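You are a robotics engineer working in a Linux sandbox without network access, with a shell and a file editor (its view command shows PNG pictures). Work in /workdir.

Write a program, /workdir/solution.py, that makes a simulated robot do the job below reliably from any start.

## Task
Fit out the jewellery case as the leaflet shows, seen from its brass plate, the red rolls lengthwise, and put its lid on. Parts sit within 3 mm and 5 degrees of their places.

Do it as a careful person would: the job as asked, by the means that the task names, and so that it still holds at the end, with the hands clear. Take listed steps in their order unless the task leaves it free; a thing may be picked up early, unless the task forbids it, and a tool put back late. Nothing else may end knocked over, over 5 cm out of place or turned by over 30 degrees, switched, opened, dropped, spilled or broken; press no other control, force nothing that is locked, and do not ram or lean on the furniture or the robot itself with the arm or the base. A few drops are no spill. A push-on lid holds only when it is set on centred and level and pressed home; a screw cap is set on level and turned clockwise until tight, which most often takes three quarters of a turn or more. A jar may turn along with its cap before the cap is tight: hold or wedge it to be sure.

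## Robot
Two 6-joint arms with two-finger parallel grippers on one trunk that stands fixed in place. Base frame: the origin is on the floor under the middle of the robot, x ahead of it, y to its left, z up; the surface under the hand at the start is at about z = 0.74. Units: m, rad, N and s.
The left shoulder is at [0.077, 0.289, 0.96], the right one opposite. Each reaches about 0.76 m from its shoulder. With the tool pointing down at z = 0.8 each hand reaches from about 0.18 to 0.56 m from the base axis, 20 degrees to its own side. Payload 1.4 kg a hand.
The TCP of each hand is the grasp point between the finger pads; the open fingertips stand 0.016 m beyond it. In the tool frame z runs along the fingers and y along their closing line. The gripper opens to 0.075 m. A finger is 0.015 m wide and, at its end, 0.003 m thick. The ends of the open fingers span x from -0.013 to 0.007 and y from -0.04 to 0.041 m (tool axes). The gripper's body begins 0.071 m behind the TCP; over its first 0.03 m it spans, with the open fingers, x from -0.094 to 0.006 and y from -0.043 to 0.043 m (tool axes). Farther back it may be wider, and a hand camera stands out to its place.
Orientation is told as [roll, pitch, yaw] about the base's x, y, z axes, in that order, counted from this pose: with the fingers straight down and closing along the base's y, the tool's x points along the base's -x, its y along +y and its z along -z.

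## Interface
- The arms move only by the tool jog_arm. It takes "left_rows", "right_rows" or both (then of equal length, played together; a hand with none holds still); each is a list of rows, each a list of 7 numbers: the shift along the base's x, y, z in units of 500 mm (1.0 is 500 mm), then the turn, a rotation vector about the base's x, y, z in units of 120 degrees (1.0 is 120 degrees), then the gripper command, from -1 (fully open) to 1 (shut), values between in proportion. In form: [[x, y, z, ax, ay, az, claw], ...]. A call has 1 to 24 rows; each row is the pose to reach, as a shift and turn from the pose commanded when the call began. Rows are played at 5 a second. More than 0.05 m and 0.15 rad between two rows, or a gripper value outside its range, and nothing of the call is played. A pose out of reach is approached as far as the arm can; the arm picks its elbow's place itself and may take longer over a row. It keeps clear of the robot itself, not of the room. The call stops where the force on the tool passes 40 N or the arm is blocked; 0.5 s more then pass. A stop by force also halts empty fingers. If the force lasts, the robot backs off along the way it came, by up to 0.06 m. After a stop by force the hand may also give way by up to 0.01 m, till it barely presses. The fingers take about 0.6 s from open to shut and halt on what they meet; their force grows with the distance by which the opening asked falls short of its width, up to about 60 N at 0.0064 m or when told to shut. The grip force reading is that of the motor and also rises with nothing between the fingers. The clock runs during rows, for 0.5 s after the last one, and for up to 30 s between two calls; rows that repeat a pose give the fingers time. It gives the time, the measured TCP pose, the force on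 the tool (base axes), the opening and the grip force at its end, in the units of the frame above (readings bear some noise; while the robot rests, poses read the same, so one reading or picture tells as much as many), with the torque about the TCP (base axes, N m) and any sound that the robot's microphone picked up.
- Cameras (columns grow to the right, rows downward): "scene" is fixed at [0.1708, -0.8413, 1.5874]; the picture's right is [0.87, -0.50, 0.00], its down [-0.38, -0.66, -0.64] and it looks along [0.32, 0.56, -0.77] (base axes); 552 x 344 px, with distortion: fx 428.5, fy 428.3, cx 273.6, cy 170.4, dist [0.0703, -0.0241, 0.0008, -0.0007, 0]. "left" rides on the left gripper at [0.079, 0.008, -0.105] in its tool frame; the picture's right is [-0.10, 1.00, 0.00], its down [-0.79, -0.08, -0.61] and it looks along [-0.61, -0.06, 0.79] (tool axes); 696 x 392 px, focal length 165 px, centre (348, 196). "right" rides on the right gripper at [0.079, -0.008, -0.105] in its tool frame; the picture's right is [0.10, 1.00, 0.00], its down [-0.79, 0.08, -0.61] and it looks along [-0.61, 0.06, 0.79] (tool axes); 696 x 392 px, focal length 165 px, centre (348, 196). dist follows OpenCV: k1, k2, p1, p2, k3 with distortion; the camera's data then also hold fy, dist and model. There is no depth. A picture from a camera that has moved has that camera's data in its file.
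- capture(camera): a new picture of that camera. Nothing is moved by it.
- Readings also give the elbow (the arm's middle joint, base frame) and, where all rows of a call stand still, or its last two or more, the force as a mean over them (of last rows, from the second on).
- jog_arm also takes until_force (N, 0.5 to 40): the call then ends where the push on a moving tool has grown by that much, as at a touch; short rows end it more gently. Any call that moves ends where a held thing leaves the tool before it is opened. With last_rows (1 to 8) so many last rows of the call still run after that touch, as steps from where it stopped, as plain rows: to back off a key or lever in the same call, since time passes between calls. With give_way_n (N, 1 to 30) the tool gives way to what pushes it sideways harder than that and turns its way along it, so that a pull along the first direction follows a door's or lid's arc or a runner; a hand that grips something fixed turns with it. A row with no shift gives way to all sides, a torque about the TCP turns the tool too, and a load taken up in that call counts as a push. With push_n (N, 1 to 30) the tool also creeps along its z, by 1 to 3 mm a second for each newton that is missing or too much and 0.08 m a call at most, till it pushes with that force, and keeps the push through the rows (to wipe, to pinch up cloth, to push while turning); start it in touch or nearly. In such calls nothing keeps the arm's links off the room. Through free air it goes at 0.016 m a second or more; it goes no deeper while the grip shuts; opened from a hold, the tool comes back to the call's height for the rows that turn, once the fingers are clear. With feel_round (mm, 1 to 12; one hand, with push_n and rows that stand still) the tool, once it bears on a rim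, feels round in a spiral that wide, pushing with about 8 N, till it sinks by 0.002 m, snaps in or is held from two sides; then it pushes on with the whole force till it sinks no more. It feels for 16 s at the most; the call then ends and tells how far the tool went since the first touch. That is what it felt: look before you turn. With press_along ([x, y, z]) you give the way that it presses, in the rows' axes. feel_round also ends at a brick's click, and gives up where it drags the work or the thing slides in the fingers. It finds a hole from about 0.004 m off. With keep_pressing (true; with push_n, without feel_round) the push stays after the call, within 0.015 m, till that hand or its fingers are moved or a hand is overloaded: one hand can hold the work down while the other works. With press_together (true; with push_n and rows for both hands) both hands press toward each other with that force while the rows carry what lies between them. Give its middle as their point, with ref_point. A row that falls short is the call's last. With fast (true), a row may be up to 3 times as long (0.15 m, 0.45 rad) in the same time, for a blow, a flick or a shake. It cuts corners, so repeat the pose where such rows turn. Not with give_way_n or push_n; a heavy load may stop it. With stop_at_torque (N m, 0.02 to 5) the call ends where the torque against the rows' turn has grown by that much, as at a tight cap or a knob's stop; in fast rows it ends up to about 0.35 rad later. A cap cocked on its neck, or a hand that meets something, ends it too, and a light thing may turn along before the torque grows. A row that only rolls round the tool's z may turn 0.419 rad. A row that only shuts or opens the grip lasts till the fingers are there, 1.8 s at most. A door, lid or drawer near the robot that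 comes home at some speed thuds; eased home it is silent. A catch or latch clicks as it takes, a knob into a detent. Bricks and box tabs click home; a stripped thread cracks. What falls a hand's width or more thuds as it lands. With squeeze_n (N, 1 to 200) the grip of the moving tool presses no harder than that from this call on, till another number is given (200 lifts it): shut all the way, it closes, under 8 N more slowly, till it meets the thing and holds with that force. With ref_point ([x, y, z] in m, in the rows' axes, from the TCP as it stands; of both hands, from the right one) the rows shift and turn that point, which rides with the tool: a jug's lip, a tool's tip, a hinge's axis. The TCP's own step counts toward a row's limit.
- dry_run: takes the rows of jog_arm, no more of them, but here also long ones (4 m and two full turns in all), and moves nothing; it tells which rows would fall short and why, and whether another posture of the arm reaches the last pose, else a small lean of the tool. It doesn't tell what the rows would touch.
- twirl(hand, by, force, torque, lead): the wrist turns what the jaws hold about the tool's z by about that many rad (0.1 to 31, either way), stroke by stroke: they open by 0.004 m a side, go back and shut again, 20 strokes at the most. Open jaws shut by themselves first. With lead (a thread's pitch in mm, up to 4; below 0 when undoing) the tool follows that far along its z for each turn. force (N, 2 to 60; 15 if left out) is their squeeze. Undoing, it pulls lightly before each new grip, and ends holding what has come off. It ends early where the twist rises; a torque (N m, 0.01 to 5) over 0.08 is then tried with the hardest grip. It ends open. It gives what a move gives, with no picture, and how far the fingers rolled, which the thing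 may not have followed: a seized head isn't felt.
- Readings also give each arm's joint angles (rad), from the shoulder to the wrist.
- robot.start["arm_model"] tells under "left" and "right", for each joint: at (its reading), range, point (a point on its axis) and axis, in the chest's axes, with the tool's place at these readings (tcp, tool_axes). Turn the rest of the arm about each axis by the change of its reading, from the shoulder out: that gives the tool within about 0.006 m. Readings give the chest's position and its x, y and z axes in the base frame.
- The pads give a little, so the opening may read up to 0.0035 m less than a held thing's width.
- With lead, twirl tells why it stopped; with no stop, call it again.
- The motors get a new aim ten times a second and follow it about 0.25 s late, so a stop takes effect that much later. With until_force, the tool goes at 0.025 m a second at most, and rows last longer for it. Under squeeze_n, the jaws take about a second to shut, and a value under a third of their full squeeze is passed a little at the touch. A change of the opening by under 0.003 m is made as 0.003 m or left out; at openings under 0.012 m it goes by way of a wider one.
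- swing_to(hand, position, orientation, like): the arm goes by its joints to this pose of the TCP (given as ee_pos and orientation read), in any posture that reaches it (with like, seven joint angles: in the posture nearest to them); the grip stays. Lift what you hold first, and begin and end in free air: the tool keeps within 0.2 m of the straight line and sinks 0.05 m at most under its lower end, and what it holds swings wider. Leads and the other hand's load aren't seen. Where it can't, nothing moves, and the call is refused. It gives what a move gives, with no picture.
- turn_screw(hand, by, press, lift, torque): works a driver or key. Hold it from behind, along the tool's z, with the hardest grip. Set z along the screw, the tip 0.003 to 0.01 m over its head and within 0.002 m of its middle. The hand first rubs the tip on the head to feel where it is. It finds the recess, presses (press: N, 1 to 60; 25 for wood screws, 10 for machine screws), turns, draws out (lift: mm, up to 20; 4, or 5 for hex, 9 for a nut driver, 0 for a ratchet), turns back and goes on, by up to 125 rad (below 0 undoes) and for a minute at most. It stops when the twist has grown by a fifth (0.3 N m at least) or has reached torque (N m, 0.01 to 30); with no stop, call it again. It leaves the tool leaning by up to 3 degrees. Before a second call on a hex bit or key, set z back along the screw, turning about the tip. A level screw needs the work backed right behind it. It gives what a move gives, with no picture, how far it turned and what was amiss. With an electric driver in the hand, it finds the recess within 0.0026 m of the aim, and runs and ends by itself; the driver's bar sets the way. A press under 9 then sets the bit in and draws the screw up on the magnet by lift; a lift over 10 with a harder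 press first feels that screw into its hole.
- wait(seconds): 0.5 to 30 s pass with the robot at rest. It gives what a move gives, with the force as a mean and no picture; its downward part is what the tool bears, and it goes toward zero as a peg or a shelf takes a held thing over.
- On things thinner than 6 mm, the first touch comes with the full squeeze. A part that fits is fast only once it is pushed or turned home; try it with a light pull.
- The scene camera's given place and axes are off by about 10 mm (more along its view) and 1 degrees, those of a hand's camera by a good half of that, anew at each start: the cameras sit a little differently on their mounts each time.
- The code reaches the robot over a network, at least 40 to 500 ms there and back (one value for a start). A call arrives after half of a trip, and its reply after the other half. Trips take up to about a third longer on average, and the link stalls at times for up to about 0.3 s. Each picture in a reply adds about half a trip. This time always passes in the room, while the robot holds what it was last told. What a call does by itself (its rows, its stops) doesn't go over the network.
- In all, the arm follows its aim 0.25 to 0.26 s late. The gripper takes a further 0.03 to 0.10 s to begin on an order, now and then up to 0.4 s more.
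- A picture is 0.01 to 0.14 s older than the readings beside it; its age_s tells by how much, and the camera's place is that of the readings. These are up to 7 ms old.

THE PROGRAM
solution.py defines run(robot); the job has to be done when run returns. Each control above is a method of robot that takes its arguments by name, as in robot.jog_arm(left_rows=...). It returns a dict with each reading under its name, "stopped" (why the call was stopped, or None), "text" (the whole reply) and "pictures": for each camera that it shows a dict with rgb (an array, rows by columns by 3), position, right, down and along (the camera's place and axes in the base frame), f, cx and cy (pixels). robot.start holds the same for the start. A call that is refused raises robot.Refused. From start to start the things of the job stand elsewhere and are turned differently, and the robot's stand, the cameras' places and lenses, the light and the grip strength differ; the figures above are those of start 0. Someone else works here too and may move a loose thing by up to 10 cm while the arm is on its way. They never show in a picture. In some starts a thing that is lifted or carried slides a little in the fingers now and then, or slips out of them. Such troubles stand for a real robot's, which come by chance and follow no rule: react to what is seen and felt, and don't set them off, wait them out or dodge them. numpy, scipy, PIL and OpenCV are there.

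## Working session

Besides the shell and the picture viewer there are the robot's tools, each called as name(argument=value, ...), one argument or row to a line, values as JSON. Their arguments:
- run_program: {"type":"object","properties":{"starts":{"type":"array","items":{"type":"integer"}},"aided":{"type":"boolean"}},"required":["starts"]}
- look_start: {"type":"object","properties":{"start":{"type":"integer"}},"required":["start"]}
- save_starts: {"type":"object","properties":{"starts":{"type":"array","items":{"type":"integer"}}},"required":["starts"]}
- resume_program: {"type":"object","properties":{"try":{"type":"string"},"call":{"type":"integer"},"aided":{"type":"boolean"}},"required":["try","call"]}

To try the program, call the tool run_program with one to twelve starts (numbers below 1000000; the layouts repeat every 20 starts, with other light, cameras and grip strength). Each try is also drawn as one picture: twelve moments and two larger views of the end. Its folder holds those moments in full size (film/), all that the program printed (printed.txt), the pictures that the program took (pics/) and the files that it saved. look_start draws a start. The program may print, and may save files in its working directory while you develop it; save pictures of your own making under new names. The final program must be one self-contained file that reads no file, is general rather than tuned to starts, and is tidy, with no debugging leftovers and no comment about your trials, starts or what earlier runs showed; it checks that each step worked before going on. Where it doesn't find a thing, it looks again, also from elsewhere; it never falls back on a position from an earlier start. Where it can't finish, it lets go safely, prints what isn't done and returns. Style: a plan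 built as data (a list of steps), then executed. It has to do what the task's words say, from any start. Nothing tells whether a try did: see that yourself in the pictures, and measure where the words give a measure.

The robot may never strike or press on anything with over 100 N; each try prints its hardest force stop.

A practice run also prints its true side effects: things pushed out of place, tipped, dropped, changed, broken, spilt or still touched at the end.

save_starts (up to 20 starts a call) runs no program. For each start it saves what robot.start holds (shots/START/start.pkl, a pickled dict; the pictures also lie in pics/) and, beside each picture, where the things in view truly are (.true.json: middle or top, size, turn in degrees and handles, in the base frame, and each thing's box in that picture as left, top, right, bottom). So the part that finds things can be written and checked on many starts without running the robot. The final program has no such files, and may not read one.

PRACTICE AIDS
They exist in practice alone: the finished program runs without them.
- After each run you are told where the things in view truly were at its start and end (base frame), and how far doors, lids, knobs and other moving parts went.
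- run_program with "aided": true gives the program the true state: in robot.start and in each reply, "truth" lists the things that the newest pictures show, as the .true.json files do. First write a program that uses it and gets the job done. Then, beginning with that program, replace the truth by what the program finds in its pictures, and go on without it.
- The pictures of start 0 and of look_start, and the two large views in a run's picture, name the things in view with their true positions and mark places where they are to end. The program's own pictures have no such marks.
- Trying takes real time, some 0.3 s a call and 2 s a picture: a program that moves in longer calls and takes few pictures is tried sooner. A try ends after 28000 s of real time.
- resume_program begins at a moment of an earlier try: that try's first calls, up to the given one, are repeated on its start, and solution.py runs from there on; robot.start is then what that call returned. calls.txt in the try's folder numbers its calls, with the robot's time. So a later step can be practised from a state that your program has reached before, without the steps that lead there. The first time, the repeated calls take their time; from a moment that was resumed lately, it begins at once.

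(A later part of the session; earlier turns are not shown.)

run_program(
  starts=[1,3,4,5,7,9,11,14],
  aided=true,
)

```text
start 1: the program ran to its end; ended at 1139 s after 491 calls; force stops 0; side effects: none; picture: runs/015_start1/film.png
truly, at the start (base frame, m): walnut jewellery case middle [0.509, -0.125, 0.755], turned 106.0 degrees; long divider middle [0.579, 0.097, 0.757], turned -99.0 degrees; short divider middle [0.5, 0.109, 0.757], turned -99.0 degrees; short divider middle [0.539, 0.103, 0.757], turned -99.0 degrees; red ring pad middle [0.347, 0.03, 0.757], turned -27.0 degrees; red ring pad middle [0.317, -0.378, 0.757], turned 60.0 degrees; green brooch cushion middle [0.328, -0.062, 0.757], turned -150.0 degrees; blue stud pad middle [0.371, -0.493, 0.757], turned 69.0 degrees; blue stud pad middle [0.374, -0.281, 0.757], turned -180.0 degrees; glazed case lid middle [0.537, -0.415, 0.764], turned -80.0 degrees; green reel middle [0.37, 0.7, 0.75], turned -80.0 degrees; yellow carton middle [0.48, 0.68, 0.751], turned -95.0 degrees
truly, at the end (base frame, m): walnut jewellery case middle [0.513, -0.124, 0.755], turned 106.0 degrees; long divider middle [0.512, -0.124, 0.759], turned -74.0 degrees; short divider middle [0.52, -0.152, 0.759], turned -164.0 degrees; short divider middle [0.504, -0.096, 0.759], turned -164.0 degrees; red ring pad middle [0.468, -0.076, 0.764], turned 106.0 degrees; red ring pad middle [0.499, -0.189, 0.764], turned 106.0 degrees; green brooch cushion middle [0.484, -0.132, 0.764], turned -164.0 degrees; blue stud pad middle [0.524, -0.061, 0.764], turned 106.0 degrees; blue stud pad middle [0.557, -0.172, 0.764], turned -164.0 degrees; glazed case lid middle [0.513, -0.125, 0.787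], turned -74.0 degrees; pink postal box right front ear middle [0.303, 0.832, 0.741], turned to -0.0 degrees (shut 90.0, open 0.0); pink postal box right side middle [0.393, 0.832, 0.741], turned to 0.0 degrees (shut 90.0, open 0.0)
truly, parts that move: pink postal box right front ear turns from 90 (shut) to 0 (open) degrees: -0 at the start, -0 to -0 on the way, -0 at the end; pink postal box right side turns from 90 (shut) to 0 (open) degrees: 0 at the start, 0 to 0 on the way, 0 at the end; pink postal box right back ear turns from 90 (shut) to 0 (open) degrees: 0 at the start, 0 to 0 on the way, 0 at the end
[73] Trying again: the long divider stands 16 mm too high
[101] Trying again: the long divider stands 32 mm too high
[129] Trying again: the long divider stands 16 mm too high
[159] Trying again: the long divider stands 15 mm too high
[221] Trying again: the fingers shut to 17 mm on the short divider
[239] Trying again: the fingers shut to 17 mm on the short divider
[256] Trying again: the fingers shut to 18 mm on the short divider

start 3: the program ran to its end; ended at 896 s after 363 calls; force stops 0; side effects: none; picture: runs/015_start3/film.png
truly, at the start (base frame, m): walnut jewellery case middle [0.431, -0.143, 0.755], turned -96.0 degrees; long divider middle [0.612, 0.123, 0.757], turned -101.0 degrees; short divider middle [0.533, 0.137, 0.757], turned -101.0 degrees; short divider middle [0.573, 0.13, 0.757], turned -101.0 degrees; red ring pad middle [0.39, 0.177, 0.757], turned 120.0 degrees; red ring pad middle [0.257, -0.204, 0.757], turned -128.0 degrees; green brooch cushion middle [0.269, 0.09, 0.757], turned 100.0 degrees; blue stud pad middle [0.337, -0.379, 0.757], turned -45.0 degrees; blue stud pad middle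 [0.557, -0.154, 0.757], turned 93.0 degrees; glazed case lid middle [0.518, -0.405, 0.764], turned 82.0 degrees; leaflet middle [0.726, -0.221, 0.873], turned -89.0 degrees; green reel middle [0.32, 0.75, 0.75], turned -80.0 degrees; yellow carton middle [0.43, 0.73, 0.751], turned -95.0 degrees; divider rack middle [0.573, 0.13, 0.746], turned -101.0 degrees
truly, at the end (base frame, m): walnut jewellery case middle [0.434, -0.141, 0.755], turned -96.0 degrees; long divider middle [0.435, -0.141, 0.759], turned -96.0 degrees; short divider middle [0.438, -0.112, 0.759], turned 174.0 degrees; short divider middle [0.432, -0.17, 0.759], turned 174.0 degrees; red ring pad middle [0.458, -0.202, 0.764], turned 85.0 degrees; red ring pad middle [0.471, -0.084, 0.764], turned -96.0 degrees; green brooch cushion middle [0.464, -0.143, 0.764], turned 84.0 degrees; blue stud pad middle [0.411, -0.08, 0.764], turned -6.0 degrees; blue stud pad middle [0.4, -0.196, 0.764], turned 84.0 degrees; glazed case lid middle [0.435, -0.141, 0.787], turned 84.0 degrees; yellow carton middle [0.43, 0.73, 0.751], turned -95.0 degrees; pink postal box right front ear middle [0.253, 0.882, 0.741], turned to -0.0 degrees (shut 90.0, open 0.0); pink postal box right side middle [0.343, 0.882, 0.741], turned to 0.0 degrees (shut 90.0, open 0.0)
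truly, parts that move: pink postal box right front ear turns from 90 (shut) to 0 (open) degrees: -0 at the start, -0 to -0 on the way, -0 at the end; pink postal box right side turns from 90 (shut) to 0 (open) degrees: 0 at the start, 0 to 0 on the way, 0 at the end
[36] Trying again: the right arm does not reach [0.6 0.  0.8]
[80] Trying again: the fingers shut to 17 mm on the short divider
[148] Trying again: the fingers shut to 18 mm on the short divider
[166] Trying again: the left arm does not reach [0.6 0.1 0.8]

start 4: the program ran to its end; ended at 835 s after 403 calls; force stops 0; side effects: none; picture: runs/015_start4/film.png
truly, at the start (base frame, m): walnut jewellery case middle [0.467, -0.193, 0.755], turned 29.0 degrees; long divider middle [0.618, 0.103, 0.757], turned -105.0 degrees; short divider middle [0.541, 0.125, 0.757], turned -105.0 degrees; short divider middle [0.579, 0.114, 0.757], turned -105.0 degrees; red ring pad middle [0.297, -0.074, 0.757], turned 172.0 degrees; red ring pad middle [0.264, -0.362, 0.757], turned 131.0 degrees; green brooch cushion middle [0.286, 0.07, 0.757], turned -43.0 degrees; blue stud pad middle [0.289, -0.162, 0.757], turned 144.0 degrees; blue stud pad middle [0.315, 0.21, 0.757], turned -94.0 degrees; glazed case lid middle [0.469, -0.472, 0.764], turned 50.0 degrees; divider rack middle [0.579, 0.114, 0.746], turned -105.0 degrees; leaflet middle [0.73, -0.225, 0.873], turned -88.0 degrees
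truly, at the end (base frame, m): walnut jewellery case middle [0.468, -0.195, 0.755], turned 29.0 degrees; long divider middle [0.467, -0.194, 0.759], turned -151.0 degrees; short divider middle [0.493, -0.18, 0.759], turned 119.0 degrees; red ring pad middle [0.505, -0.14, 0.764], turned -151.0 degrees; red ring pad middle [0.402, -0.197, 0.764], turned 29.0 degrees; green brooch cushion middle [0.453, -0.169, 0.764], turned -61.0 degrees; blue stud pad middle [0.429, -0.248, 0.764], turned 29.0 degrees; blue stud pad middle [0.532, -0.192, 0.764], turned 119.0 degrees; glazed case lid middle [0.467, -0.196, 0.787], turned 29.0 degrees; green reel middle [0.32, 0.7, 0.75], turned -80.0 degrees; yellow carton middle [0.43, 0.68, 0.751], turned -95.0 degrees; pink postal box right front ear middle [0.253, 0.832, 0.741], turned to -0.0 degrees (shut 90.0, open 0.0); pink postal box right side middle [0.343, 0.832, 0.741], turned to 0.0 degrees (shut 90.0, open 0.0); pink postal box right back ear middle [0.431, 0.832, 0.741], turned to 0.0 degrees (shut 90.0, open 0.0)
truly, parts that move: pink postal box right front ear turns from 90 (shut) to 0 (open) degrees: -0 at the start, -0 to -0 on the way, -0 at the end; pink postal box right side turns from 90 (shut) to 0 (open) degrees: 0 at the start, 0 to 0 on the way, 0 at the end; pink postal box right back ear turns from 90 (shut) to 0 (open) degrees: 0 at the start, 0 to 0 on the way, 0 at the end
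[64] Trying again: the long divider stands 16 mm too high
[244] Trying again: the red pad did not go in

start 5: the program ran to its end; ended at 1019 s after 462 calls; force stops 0; side effects: none; picture: runs/015_start5/film.png
truly, at the start (base frame, m): walnut jewellery case middle [0.445, -0.123, 0.755], turned -1.0 degrees; long divider middle [0.527, 0.148, 0.757], turned -90.0 degrees; short divider middle [0.447, 0.148, 0.757], turned -90.0 degrees; short divider middle [0.487, 0.148, 0.757], turned -90.0 degrees; red ring pad middle [0.265, -0.021, 0.757], turned -156.0 degrees; red ring pad middle [0.261, -0.195, 0.757], turned -153.0 degrees; green brooch cushion middle [0.328, 0.215, 0.757], turned 178.0 degrees; blue stud pad middle [0.304, -0.312, 0.757], turned -124.0 degrees; blue stud pad middle [0.358, 0.076, 0.757], turned 6.0 degrees; glazed case lid middle [0.567, -0.36, 0.764], turned 107.0 degrees; divider rack middle [0.487, 0.148, 0.746], turned -90.0 degrees
truly, at the end (base frame, m): walnut jewellery case middle [0.456, -0.121, 0.755], turned -4.0 degrees; long divider middle [0.457, -0.12, 0.759], turned -4.0 degrees; short divider middle [0.427, -0.118, 0.759], turned -94.0 degrees; short divider middle [0.487, -0.11, 0.772], turned 87.0 degrees; red ring pad middle [0.265, -0.021, 0.757], turned -156.0 degrees; red ring pad middle [0.261, -0.195, 0.757], turned -153.0 degrees; green brooch cushion middle [0.328, 0.215, 0.757], turned 178.0 degrees; blue stud pad middle [0.304, -0.312, 0.757], turned -124.0 degrees; blue stud pad middle [0.358, 0.076, 0.757], turned 6.0 degrees; glazed case lid middle [0.567, -0.36, 0.764], turned 107.0 degrees
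[161] Trying again: the short divider stands 23 mm too high
[188] Trying again: the short divider stands 25 mm too high
[219] Trying again: the short divider stands 17 mm too high
[246] Trying again: the short divider stands 17 mm too high
[276] Trying again: the short divider stands 17 mm too high
[307] Trying again: the short divider stands 16 mm too high
[335] Trying again: the short divider stands 18 mm too high
[365] Trying again: the short divider stands 17 mm too high
[393] Trying again: the short divider stands 17 mm too high
[421] Trying again: the short divider stands 16 mm too high
[451] Trying again: the short divider stands 17 mm too high
[461] Stopped: the short divider could not be fitted. Not done: fit the right short divider; fit the green cushion, back middle; fit the red pad, back left;

start 7: the program ran to its end; ended at 972 s after 419 calls; force stops 0; side effects: none; picture: runs/015_start7/film.png
truly, at the start (base frame, m): walnut jewellery case middle [0.515, -0.164, 0.755], turned -14.0 degrees; long divider middle [0.564, 0.104, 0.757], turned -72.0 degrees; short divider middle [0.488, 0.079, 0.757], turned -72.0 degrees; short divider middle [0.526, 0.092, 0.757], turned -72.0 degrees; red ring pad middle [0.68, 0.111, 0.757], turned 113.0 degrees; red ring pad middle [0.395, -0.431, 0.757], turned 63.0 degrees; green brooch cushion middle [0.397, 0.047, 0.757], turned 122.0 degrees; blue stud pad middle [0.342, -0.225, 0.757], turned 141.0 degrees; blue stud pad middle [0.315, 0.133, 0.757], turned 159.0 degrees; glazed case lid middle [0.632, -0.572, 0.764], turned 74.0 degrees; divider rack middle [0.526, 0.092, 0.746], turned -72.0 degrees
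truly, at the end (base frame, m): walnut jewellery case middle [0.519, -0.164, 0.755], turned -14.0 degrees; long divider middle [0.52, -0.163, 0.759], turned -14.0 degrees; short divider middle [0.501, -0.117, 0.774], turned -103.0 degrees; short divider middle [0.526, 0.092, 0.757], turned -72.0 degrees; red ring pad middle [0.68, 0.111, 0.757], turned 113.0 degrees; red ring pad middle [0.395, -0.431, 0.757], turned 63.0 degrees; green brooch cushion middle [0.397, 0.047, 0.757], turned 122.0 degrees; blue stud pad middle [0.342, -0.225, 0.757], turned 141.0 degrees; blue stud pad middle [0.315, 0.133, 0.757], turned 159.0 degrees; glazed case lid middle [0.632, -0.572, 0.764], turned 74.0 degrees; green reel middle [0.37, 0.65, 0.75], turned -80.0 degrees; yellow carton middle [0.48, 0.63, 0.751], turned -95.0 degrees; pink postal box right front ear middle [0.303, 0.782, 0.741], turned to -0.0 degrees (shut 90.0, open 0.0); pink postal box right side middle [0.393, 0.782, 0.741], turned to 0.0 degrees (shut 90.0, open 0.0); pink postal box right back ear middle [0.481, 0.782, 0.741], turned to 0.0 degrees (shut 90.0, open 0.0); pink postal box inner wall middle [0.256, 0.9, 0.741], turned to 0.0 degrees (shut 90.0, open 0.0)
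truly, parts that move: pink postal box right front ear turns from 90 (shut) to 0 (open) degrees: -0 at the start, -0 to -0 on the way, -0 at the end; pink postal box right side turns from 90 (shut) to 0 (open) degrees: 0 at the start, 0 to 0 on the way, 0 at the end; pink postal box right back ear turns from 90 (shut) to 0 (open) degrees: 0 at the start, 0 to 0 on the way, 0 at the end; pink postal box inner wall turns from 90 (shut) to 0 (open) degrees: 0 at the start, 0 to 0 on the way, 0 at the end; pink postal box wall top turns from 90 (shut) to 0 (open) degrees: -0 at the start, -0 to -0 on the way, -0 at the end; pink postal box front wall turns from 90 (shut) to 0 (open) degrees: -0 at the start, -0 to -0 on the way, -0 at the end
[126] Trying again: the short divider stands 29 mm too high
[153] Trying again: the short divider stands 15 mm too high
[181] Trying again: the short divider stands 16 mm too high
[210] Trying again: the short divider stands 15 mm too high
[238] Trying again: the short divider stands 15 mm too high
[267] Trying again: the short divider stands 15 mm too high
[295] Trying again: the short divider stands 15 mm too high
[322] Trying again: the short divider stands 15 mm too high
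[350] Trying again: the short divider stands 15 mm too high
[381] Trying again: the short divider stands 15 mm too high
[409] Trying again: the short divider stands 15 mm too high
[418] Stopped: the short divider could not be fitted. Not done: fit the left short divider; fit the right short divider; fit the green cushion, back middle;

start 9: the program ran to its end; ended at 761 s after 355 calls; force stops 0; side effects: none; picture: runs/015_start9/film.png
truly, at the start (base frame, m): walnut jewellery case middle [0.444, -0.157, 0.755], turned -87.0 degrees; long divider middle [0.501, 0.201, 0.757], turned -85.0 degrees; short divider middle [0.421, 0.194, 0.757], turned -85.0 degrees; short divider middle [0.461, 0.197, 0.757], turned -85.0 degrees; red ring pad middle [0.348, 0.06, 0.757], turned 134.0 degrees; red ring pad middle [0.303, -0.161, 0.757], turned -13.0 degrees; green brooch cushion middle [0.435, 0.001, 0.757], turned -95.0 degrees; blue stud pad middle [0.293, -0.283, 0.757], turned -90.0 degrees; blue stud pad middle [0.343, -0.368, 0.757], turned -115.0 degrees; glazed case lid middle [0.492, -0.382, 0.764], turned -95.0 degrees; divider rack middle [0.461, 0.197, 0.746], turned -85.0 degrees; green reel middle [0.32, 0.75, 0.75], turned -80.0 degrees; yellow carton middle [0.43, 0.73, 0.751], turned -95.0 degrees; leaflet middle [0.689, -0.188, 0.873], turned -88.0 degrees
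truly, at the end (base frame, m): walnut jewellery case middle [0.445, -0.158, 0.755], turned -88.0 degrees; long divider middle [0.446, -0.158, 0.759], turned -88.0 degrees; short divider middle [0.444, -0.128, 0.759], turned -178.0 degrees; short divider middle [0.447, -0.187, 0.759], turned -178.0 degrees; red ring pad middle [0.477, -0.215, 0.764], turned 92.0 degrees; red ring pad middle [0.472, -0.098, 0.764], turned 93.0 degrees; green brooch cushion middle [0.475, -0.156, 0.764], turned -87.0 degrees; blue stud pad middle [0.413, -0.101, 0.764], turned -178.0 degrees; blue stud pad middle [0.418, -0.218, 0.764], turned -88.0 degrees; glazed case lid middle [0.446, -0.158, 0.787], turned -88.0 degrees; green reel middle [0.32, 0.75, 0.75], turned -80.0 degrees; yellow carton middle [0.43, 0.73, 0.751], turned -95.0 degrees; pink postal box right front ear middle [0.253, 0.882, 0.741], turned to -0.0 degrees (shut 90.0, open 0.0); pink postal box right side middle [0.343, 0.882, 0.741], turned to 0.0 degrees (shut 90.0, open 0.0)
truly, parts that move: pink postal box right front ear turns from 90 (shut) to 0 (open) degrees: -0 at the start, -0 to -0 on the way, -0 at the end; pink postal box right side turns from 90 (shut) to 0 (open) degrees: 0 at the start, 0 to 0 on the way, 0 at the end

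start 11: the program ran to its end; ended at 941 s after 370 calls; force stops 0; side effects: none; picture: runs/015_start11/film.png
truly, at the start (base frame, m): walnut jewellery case middle [0.484, -0.24, 0.755], turned 10.0 degrees; long divider middle [0.604, 0.03, 0.757], turned -97.0 degrees; short divider middle [0.524, 0.04, 0.757], turned -97.0 degrees; short divider middle [0.564, 0.035, 0.757], turned -97.0 degrees; red ring pad middle [0.426, 0.013, 0.757], turned -166.0 degrees; red ring pad middle [0.392, -0.491, 0.757], turned 18.0 degrees; green brooch cushion middle [0.361, 0.128, 0.757], turned 45.0 degrees; blue stud pad middle [0.327, -0.076, 0.757], turned -170.0 degrees; blue stud pad middle [0.293, 0.028, 0.757], turned 124.0 degrees; glazed case lid middle [0.572, -0.503, 0.764], turned -109.0 degrees; divider rack middle [0.564, 0.035, 0.746], turned -97.0 degrees
truly, at the end (base frame, m): walnut jewellery case middle [0.491, -0.242, 0.755], turned 11.0 degrees; long divider middle [0.491, -0.241, 0.759], turned 11.0 degrees; short divider middle [0.462, -0.247, 0.759], turned -79.0 degrees; short divider middle [0.519, -0.235, 0.759], turned 101.0 degrees; red ring pad middle [0.543, -0.201, 0.764], turned -169.0 degrees; red ring pad middle [0.428, -0.223, 0.764], turned 10.0 degrees; green brooch cushion middle [0.485, -0.213, 0.764], turned 11.0 degrees; blue stud pad middle [0.438, -0.282, 0.764], turned -169.0 degrees; blue stud pad middle [0.554, -0.259, 0.764], turned 101.0 degrees; glazed case lid middle [0.492, -0.242, 0.787], turned -169.0 degrees
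truly, parts that move: pink postal box right front ear turns from 90 (shut) to 0 (open) degrees: -0 at the start, -0 to -0 on the way, -0 at the end; pink postal box right side turns from 90 (shut) to 0 (open) degrees: 0 at the start, 0 to 0 on the way, 0 at the end; pink postal box right back ear turns from 90 (shut) to 0 (open) degrees: 0 at the start, 0 to 0 on the way, 0 at the end
[38] Trying again: the left arm does not reach [0.6 0.1 0.8]
[85] Trying again: the fingers shut to 17 mm on the short divider

start 14: the program ran to its end; ended at 833 s after 382 calls; force stops 0; side effects: none; picture: runs/015_start14/film.png
truly, at the start (base frame, m): walnut jewellery case middle [0.393, -0.219, 0.755], turned 88.0 degrees; long divider middle [0.553, 0.018, 0.757], turned -63.0 degrees; short divider middle [0.482, -0.019, 0.757], turned -63.0 degrees; short divider middle [0.518, -0.001, 0.757], turned -63.0 degrees; red ring pad middle [0.394, -0.02, 0.757], turned -93.0 degrees; red ring pad middle [0.265, -0.183, 0.757], turned 167.0 degrees; green brooch cushion middle [0.392, 0.184, 0.757], turned 60.0 degrees; blue stud pad middle [0.546, -0.337, 0.757], turned -104.0 degrees; blue stud pad middle [0.279, -0.052, 0.757], turned 126.0 degrees; glazed case lid middle [0.424, -0.499, 0.764], turned -174.0 degrees; divider rack middle [0.518, -0.001, 0.746], turned -63.0 degrees; green reel middle [0.32, 0.65, 0.75], turned -80.0 degrees; yellow carton middle [0.43, 0.63, 0.751], turned -95.0 degrees; leaflet middle [0.714, -0.215, 0.873], turned -90.0 degrees; pink postal box right front ear middle [0.253, 0.782, 0.741], turned to -0.0 degrees (shut 90.0, open 0.0); pink postal box right side middle [0.343, 0.782, 0.741], turned to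 0.0 degrees (shut 90.0, open 0.0)
truly, at the end (base frame, m): walnut jewellery case middle [0.396, -0.219, 0.755], turned 88.0 degrees; long divider middle [0.396, -0.219, 0.759], turned -92.0 degrees; short divider middle [0.395, -0.248, 0.759], turned -2.0 degrees; short divider middle [0.397, -0.19, 0.759], turned -2.0 degrees; red ring pad middle [0.369, -0.16, 0.764], turned -92.0 degrees; red ring pad middle [0.365, -0.276, 0.764], turned 88.0 degrees; green brooch cushion middle [0.366, -0.218, 0.764], turned 88.0 degrees; blue stud pad middle [0.428, -0.161, 0.764], turned -92.0 degrees; blue stud pad middle [0.423, -0.278, 0.764], turned -2.0 degrees; glazed case lid middle [0.397, -0.219, 0.787], turned -92.0 degrees; green reel middle [0.32, 0.65, 0.75], turned -80.0 degrees; yellow carton middle [0.43, 0.63, 0.751], turned -95.0 degrees; pink postal box right front ear middle [0.253, 0.782, 0.741], turned to -0.0 degrees (shut 90.0, open 0.0); pink postal box right side middle [0.343, 0.782, 0.741], turned to 0.0 degrees (shut 90.0, open 0.0); pink postal box right back ear middle [0.431, 0.782, 0.741], turned to 0.0 degrees (shut 90.0, open 0.0); pink postal box right lid wing middle [0.517, 0.792, 0.741], turned to 0.0 degrees (shut 90.0, open 0.0)
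truly, parts that move: pink postal box right front ear turns from 90 (shut) to 0 (open) degrees: -0 at the start, -0 to -0 on the way, -0 at the end; pink postal box right side turns from 90 (shut) to 0 (open) degrees: 0 at the start, 0 to 0 on the way, 0 at the end; pink postal box right back ear turns from 90 (shut) to 0 (open) degrees: 0 at the start, 0 to 0 on the way, 0 at the end; pink postal box front wall turns from 90 (shut) to 0 (open) degrees: -0 at the start, -0 to -0 on the way, -0 at the end; pink postal box right lid wing turns from 90 (shut) to 0 (open) degrees: 0 at the start, 0 to 0 on the way, 0 at the end
[79] Trying again: the long divider stands 17 mm too high
[344] Trying again: the right arm's move ended early: stopped in row 5 (right hand): the held thing left the tool; the commanded pose is now the measured on
```

```bash
cd /workdir; ls; ls src dev; wc -l src/*.py; ls runs | tail -12
```

```text
dev
dev.txt
pics
runs
shots
solution.py
src
start0
v
dev:
base.py
base2.py
build.sh
casedims.py
caseviews.pkl
close.pkl
col.py
collect.py
data.py
ed.py
feas.py
fingers.py
fork.py
forks.py
hooks.py
ident.py
kcal.py
kin0.py
lens.py
lib.py
lidpress.py
mont.py
mounts.pkl
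old12
plot.py
probe_body.py
rep.py
seg.py
show.py
t1.py
t10.py
t11.py
t12.py
t2.py
t3.py
t4.py
t5.py
t6.py
t7.py
t8.py
t9.py
vis0.py

src:
a_geom.py
b_shapes.py
c_vision.py
d_arm.py
e_plan.py
f_bench.py
g_job.py
h_main.py
  146 src/a_geom.py
  172 src/b_shapes.py
  209 src/c_vision.py
  291 src/d_arm.py
  231 src/e_plan.py
  262 src/f_bench.py
  340 src/g_job.py
   50 src/h_main.py
 1701 total
014_start14
014_start5
014_start8
014_start9
015_start1
015_start11
015_start14
015_start3
015_start4
015_start5
015_start7
015_start9
```

```bash
cd /workdir; cat src/g_job.py
```

```text
# ---------------------------------------------------------------- taking and carrying a part

FIRM = np.array([1 * MM, 0.6 * MM, 1 * MM, 0.012, 0.015, 0.012])    # doubts about a held part, with y across the
SLID = np.array([5 * MM, 0.6 * MM, 5 * MM, 0.012, 0.1, 0.012])      # fingers and z up, and about one that has slid
CARRY = 70 * MM                                                     # a carried part's underside over the table
FORK = 7.5 * MM                                                     # fingers this far apart only guide a divider


class Carrying:
    """A part, the arm that works on it, and the tool's pose on the part while it is held."""

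    def __init__(self, bench, part):
        self.bench, self.part, self.arm, self.grasp = bench, part, bench.right, None

    @property
    def shape(self):
        return self.part.shape

    @property
    def how(self):
        return HANDLING[self.part.shape]

    def held_pose(self):
        return self.arm.pose @ inverse(self.grasp)

    def is_held(self):
        return self.arm.claw == 1 and -3.6 < self.arm.opening / MM - self.how.width < 4

    def take(self, transfer):
        arm, goal = self.arm, self.part.pose @ transfer.approach
        arm.claw = claw_for(self.how.open_to * MM)
        arm.move(raised(goal, 24 * MM), pace=0.012)
        arm.shake_to(arm.solve(raised(goal, 24 * MM)))
        arm.move(goal, pace=0.008)
        if gap(arm.pose, goal) > 2 * MM or arm.pose[2, 3] > goal[2, 3] + 3 * MM:
            arm.follow([arm.small_move(transfer.approach, self.part.pose)])
        arm.grip(0, self.how.squeeze, self.how.weight)
        if not self.is_held():
            raise Trouble(f"the fingers shut to {arm.opening / MM:.0f} mm on the {self.shape.name}")
        self.grasp = transfer.grasp @ inverse(nudge(twist_of(inverse(arm.pose) @ goal) * (1, 0, 1, 0, 1, 0)))
        arm.move(raised(arm.pose, 20 * MM), raised(self.part.pose @ self.grasp, 55 * MM), pace=0.012)
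        self.check_hold()

    def check_hold(self, view=None):
        """Make sure that the part is held, and see how it sits in the fingers; a divider shows only its edge."""
        guess = self.held_pose()
        self.part.put(guess)
        if not self.is_held():
            raise Trouble(f"the {self.shape.name} has slipped out of the fingers")
        if self.shape.colour == "beech":
            return
        view = view or self.arm.look()
        across = view.tool[:3, 1]
        along = unit(np.cross(across, guess[:3, 2]))
        pinch = frame(apply(view.tool, (0, 0, 9 * MM)), np.array([along, across, np.cross(along, across)]).T)
        firm, slid = (view.fit(self.shape, guess, spread, about=pinch) for spread in (FIRM, SLID))
        fit = slid if slid.share > firm.share + 0.07 else firm
        if fit.share > 0.5:
            self.part.put(fit.pose)
            self.grasp = nudge(twist_of(inverse(fit.pose) @ view.tool))

    def carry(self, pose):
        tool = pose @ self.grasp
        self.bench.go(self.arm, tool, TABLE_Z + CARRY + (tool - pose)[2, 3])

    def let_go(self, opening):
        self.arm.relax()
        self.arm.grip(opening)
        self.grasp = None
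        self.arm.rise(60 * MM)

    def set_down(self, spot):
        arm = self.arm
        self.carry(raised(spot, 40 * MM))
        self.check_hold()
        standing = arm.solve(spot @ self.grasp)
        arm.move(arm.forward(arm.small_move(self.grasp, raised(spot, 12 * MM), standing)), pace=0.008)
        arm.shake_to(arm.small_move(self.grasp, spot))
        arm.lower(self.held_pose()[:3, 3], (self.held_pose() - spot)[2, 3] + 2 * MM)
        self.part.put(upright(*self.held_pose()[:2, 3], TABLE_Z, yaw_of(self.held_pose())))
        if self.shape in DIVIDERS:
            arm.grip(FORK)
        self.let_go(max(self.how.open_to * MM, 45 * MM))

    def put_aside(self):
        """Stand the held part on the handiest free spot of the table."""
        here, others = self.held_pose(), [thing for thing in self.bench.things if thing is not self.part]
        spots = [(cost + strain(self.arm, spot @ self.grasp) + 4 * gap(spot, here), spot)
                 for cost, free in free_spots(self.shape, others, self.bench.area) for spot in alike(self.shape, free)]
        spots = [(cost + crowding(self.arm, spot @ self.grasp, self.how.open_to * MM, others), spot)
                 for cost, spot in sorted(spots, key=lambda entry: entry[0])[:60] if cost < math.inf]
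        if not spots:
            raise Trouble(f"there is no room to put the {self.shape.name} down")
        self.set_down(min(spots, key=lambda entry: entry[0])[1])

    def hand_over(self, transfer):
        """Give a divider that is held by its edges to the other hand, which takes it by its faces."""
        bench, giver, back = self.bench, self.arm, frame((0, 0, -0.08))
        taker = next(arm for arm in bench.arms if arm is not giver)
        self.carry(transfer.spot)
        self.check_hold()
        goal = self.held_pose() @ FALLEN @ transfer.second_grasp
        taker.claw = claw_for(60 * MM)
        bench.parked.discard(taker)
        taker.travel(goal @ back, 0, math.inf)
        taker.move(goal, pace=0.012)
        taker.grip(0, HANDLING[LONG].squeeze)
        if not 2 * MM < taker.opening < 9 * MM:
            taker.grip(OPEN)
            taker.move(goal @ back)
            raise Trouble("the other hand has missed the divider")
        self.part.shape = next(shape for shape in DIVIDERS if LYING[shape] is self.shape)
        self.arm, self.grasp = taker, transfer.second_grasp
        giver.grip(60 * MM)
        giver.move(giver.pose @ back, pace=0.012)


# ---------------------------------------------------------------- fitting a part

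PUSH = 1.0    # N that hold a pad or the lid snug against its leading corner's stop
SLOTTED = np.array([3 * MM, 0.2 * MM, 6 * MM, 0.004, 0.06, 0.002])   # doubts about a divider that its slots guide


class Fitting(Carrying):
    """The work on one part, from wherever it lies to its seat. Heights are in mm over the seat."""

    def __init__(self, bench, part, seat):
        super().__init__(bench, part)
        self.case, self.seat, self.rim = bench.case, seat, (RIM - seat[2, 3]) / MM
        self.corner, self.transfer, self.failed = np.ones(2), None, []

    def plan(self):
        bench = self.bench
        if self.shape in LYING.values():
            self.transfer = plan_handover(bench.arms, self.part, bench.things, self.failed)
        else:
            self.transfer = plan_transfer(bench.arms, self.part, self.seat, self.case, bench.things, bench.area, self.failed)
        if self.transfer is None:
            raise Trouble(f"no hand can bring the {self.shape.name} to its place")
        self.arm = self.transfer.arm

    def approach(self):
        """Hover over the part and look at it, anew if it has been moved meanwhile."""
        for _ in range(4):
            self.plan()
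            expected = self.part.pose
            self.arm.claw = claw_for(OPEN)
            self.bench.go(self.arm, raised(expected @ self.transfer.approach, 55 * MM))
            if not self.bench.locate(self.arm.look(), self.part):
                self.bench.find_again(self.part)
            elif gap(expected, self.part.pose) < 15 * MM and abs(yaw_of(inverse(expected) @ self.part.pose)) < 0.15:
                return
        raise Trouble(f"the {self.shape.name} does not stay where it was seen")

    @property
    def place(self):
        return self.case.pose @ self.seat

    def offset(self):
        """The held part's pose in its seat's frame."""
        return inverse(self.place) @ self.held_pose()

    def ends(self):
        """The leading and the trailing corner of the part's underside."""
        reach = np.append(self.corner * self.shape.size[:2] / 2, 0)
        return np.array([reach, -reach])

    def heights(self):
        return apply(self.offset(), self.ends())[:, 2] / MM

    def entering(self, height, aside=1.0, share=1.0):
        """The part's pose with its leading corner at that height."""
        shift = (*(self.corner * self.how.aside * aside * MM), 0)
        return self.place @ shifted(slanted(self.shape, self.corner, height * MM, share), shift)

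    def look(self):
        view = self.arm.look()
        self.check_hold(view)
        return view

    def hover(self):
        """Bring the part over its seat, wherever the case stands now; where it hides the case, look past it."""
        past = raised(frame(-0.055 * unit((self.grasp @ self.arm.mount)[:3, 3] * (1, 1, 0))), 0.035)
        for _ in range(4):
            above = self.entering(self.rim + 32)
            for pose in [above @ past] if self.shape is LID else [above, above @ past]:
                self.carry(pose)
                if self.bench.locate(self.look(), self.case):
                    break
            else:
                self.bench.find_again(self.case)
                self.carry(self.entering(self.rim + 32))
            if gap(above, self.entering(self.rim + 32)) < 10 * MM:
                return
        raise Trouble("the case does not stay where it was seen")

    def aim(self, goal, within):
        """Set the wrist so that the shoulder alone brings the part to the goal."""
        for _ in range(3):
            joints = self.arm.small_move(self.grasp, goal)
            landing = self.arm.forward(np.where(SHOULDER, joints, self.arm.joints)) @ inverse(self.grasp)
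            swing = abs(wrap(yaw_of(goal) - yaw_of(landing))) * self.shape.size[0] / 2
            if math.hypot(gap(landing, goal), swing) < within * MM:
                return
            self.arm.shake_to(joints)

    def lower_to(self, height):
        self.arm.lower(self.held_pose()[:3, 3], (self.heights()[0] - height) * MM)

    def line_up(self, aside):
        """Come close over the rim, in a posture from which the shoulder and the wrist alone lead into the seat."""
        arm, above = self.arm, self.entering(self.rim + 13, aside)
        inside = arm.solve(self.entering(self.rim - 10, aside) @ self.grasp)
        arm.move(arm.forward(arm.small_move(self.grasp, above, inside)), pace=0.008)
        self.aim(self.entering(self.rim, aside), 2.0)
        view = self.look()
        if self.shape is not LID:
            self.bench.locate(view, self.case)
        self.aim(self.entering(self.rim, aside), 0.9)

    def sway(self, start, end, width):
        """Go from one pose of the part to another, the wrist swinging that many mm to each side."""
        arm, path = self.arm, []
        first, last = (arm.small_move(self.grasp, pose) for pose in (start, end))
        swing = (arm.small_move(self.grasp, end @ frame((0, width * MM, 0))) - last) * WRIST
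        for share in np.arange(1, 21) / 20:
            path.append(first + share * (last - first) + swing * math.sin(5 * math.pi * share))
        arm.follow(path)

    def drop_in(self, aside):
        """Rest a divider on the rim and sway it between loose fingers, so that its weight takes it into the slots.

        Its trailing end stays on the wall; a light push along it takes that off, too.
        """
        arm, low = self.arm, self.entering(7, aside)
        self.lower_to(self.rim)
        arm.grip(FORK)
        self.sway(self.entering(self.rim - 5, aside), low, 4.5)
        arm.grip(0, 2)
        arm.press(arm.joints, apply(arm.pose, (0, 0, TIP)), np.tile(self.place[:3, 0] * self.corner[0] * 1.4 * PUSH, (11, 1)))
        arm.grip(FORK)
        self.sway(low, low, 3.5)
        return True

    def tip_in(self):
        """Dip the leading corner in, push it snug, and level the part out on its way down."""
        arm, hook = self.arm, self.rim - 5.5
        home, safe = (-1, 5) if self.shape is LID else (8, 20)
        self.lower_to(hook - 1.5)
        if self.heights()[0] > hook + 3:
            return False
        push = np.tile(self.place[:3, :2] @ (-np.sign(self.how.aside) * self.corner * PUSH), (9, 1))
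        snug = self.entering(self.heights()[0], 0)
        arm.press(np.where(WRIST, arm.small_move(self.grasp, snug), arm.joints), snug[:3, 3], push)
        for share in (0.6, 0.3, 0, 0):
            goal = self.entering(home + share * (hook - home), 0, share)
            arm.press(arm.stretch(arm.pose, goal @ self.grasp, 1)[-1], goal[:3, 3], push * min(0.4 + 2 * share, 1))
            if (self.held_pose() - goal)[2, 3] > 7 * MM or self.heights().max() < home + 2.5:
                break
        return self.heights().max() < safe

    def insert(self):
        self.seat = self.transfer.seat
        self.corner = leading_corner(self.shape, self.seat, self.transfer.grasp)
        for aside in (1.0, 1.5):
            self.hover()
            self.line_up(aside)
            if self.drop_in(aside) if self.shape in DIVIDERS else self.tip_in():
                self.part.put(self.place, self.case)
                return self.let_go(self.how.loosen_to * MM)
            self.arm.relax()
            self.arm.rise(35 * MM)
        raise Trouble(f"the {self.shape.name} did not go in")

    def is_home(self):
        """Look at the part, a divider from beside it, and tell whether all its corners are down."""
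        arm, thin = self.arm, self.shape in DIVIDERS
        arm.claw = claw_for(OPEN)
        poses = [shifted(arm.pose, side * thin * self.place[:3, 1]) for side in (-0.08, 0.08)]
        arm.move(max(poses, key=arm.margin), pace=0.02)
        view = arm.look()
        if self.shape is not LID:
            self.bench.locate(view, self.case)
        shape, others = aspects(self.shape)[-1], self.bench.screens(self.part)
        fits = [view.fit(shape, self.place, SLOTTED if thin else KNOWN, others)]
        if not is_good(fits[0], 0.85):
            fits += [view.fit(shape, raised(self.place, height * MM), SLOTTED if thin else PERCHED, others)
                     for height in (0, 6, 14, 24)]
        fit = max(fits, key=weight_of)
        highest = apply(inverse(self.place) @ fit.pose, corners((-0.5, -0.5, 0), (0.5, 0.5, 0)) * shape.size)[:, 2].max()
        if fit.share > 0.6 and highest < 6 * MM:
            return True
        if not is_good(fit):
            raise Trouble(f"the {self.shape.name} is not seen at its place")
        print(f"Trying again: the {self.shape.name} stands {highest / MM:.0f} mm too high")
        self.part.put(fit.pose, self.case if thin else None)
        return False

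    def recover(self):
        """After a trouble, get the part onto the table or find out where it is."""
        if self.grasp is not None and self.is_held():
            return self.put_aside()
        pose = self.part.pose if self.grasp is None else self.held_pose()
        if self.part.holder is not self.bench.rack or self.grasp is not None:
            self.part.put(upright(*pose[:2, 3], TABLE_Z, yaw_of(pose)))
        self.let_go(self.how.open_to * MM)
        self.arm.claw = claw_for(OPEN)
        self.bench.find_again(self.part)

    def attempt(self):
        """Take the part and bring it to its seat, or a step nearer to that; tell whether it is home."""
        self.approach()
        self.take(self.transfer)
        if self.transfer.second_grasp is not None:
            self.hand_over(self.transfer)
            self.put_aside()
        elif self.transfer.spot is not None:
            self.set_down(self.transfer.spot)
        else:
            self.insert()
        return self.transfer.spot is None and self.is_home()

    def run(self):
        troubled = False
        for _ in range(12):
            try:
                if troubled:
                    self.recover()
                troubled, self.transfer = False, None
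                if self.attempt():
                    return
            except Trouble as trouble:
                print("Trying again:", trouble)
                self.failed += [self.transfer] if self.transfer and not troubled else []
                troubled = True
        with contextlib.suppress(Trouble):
            self.recover()
        raise Trouble(f"the {self.shape.name} could not be fitted")
```

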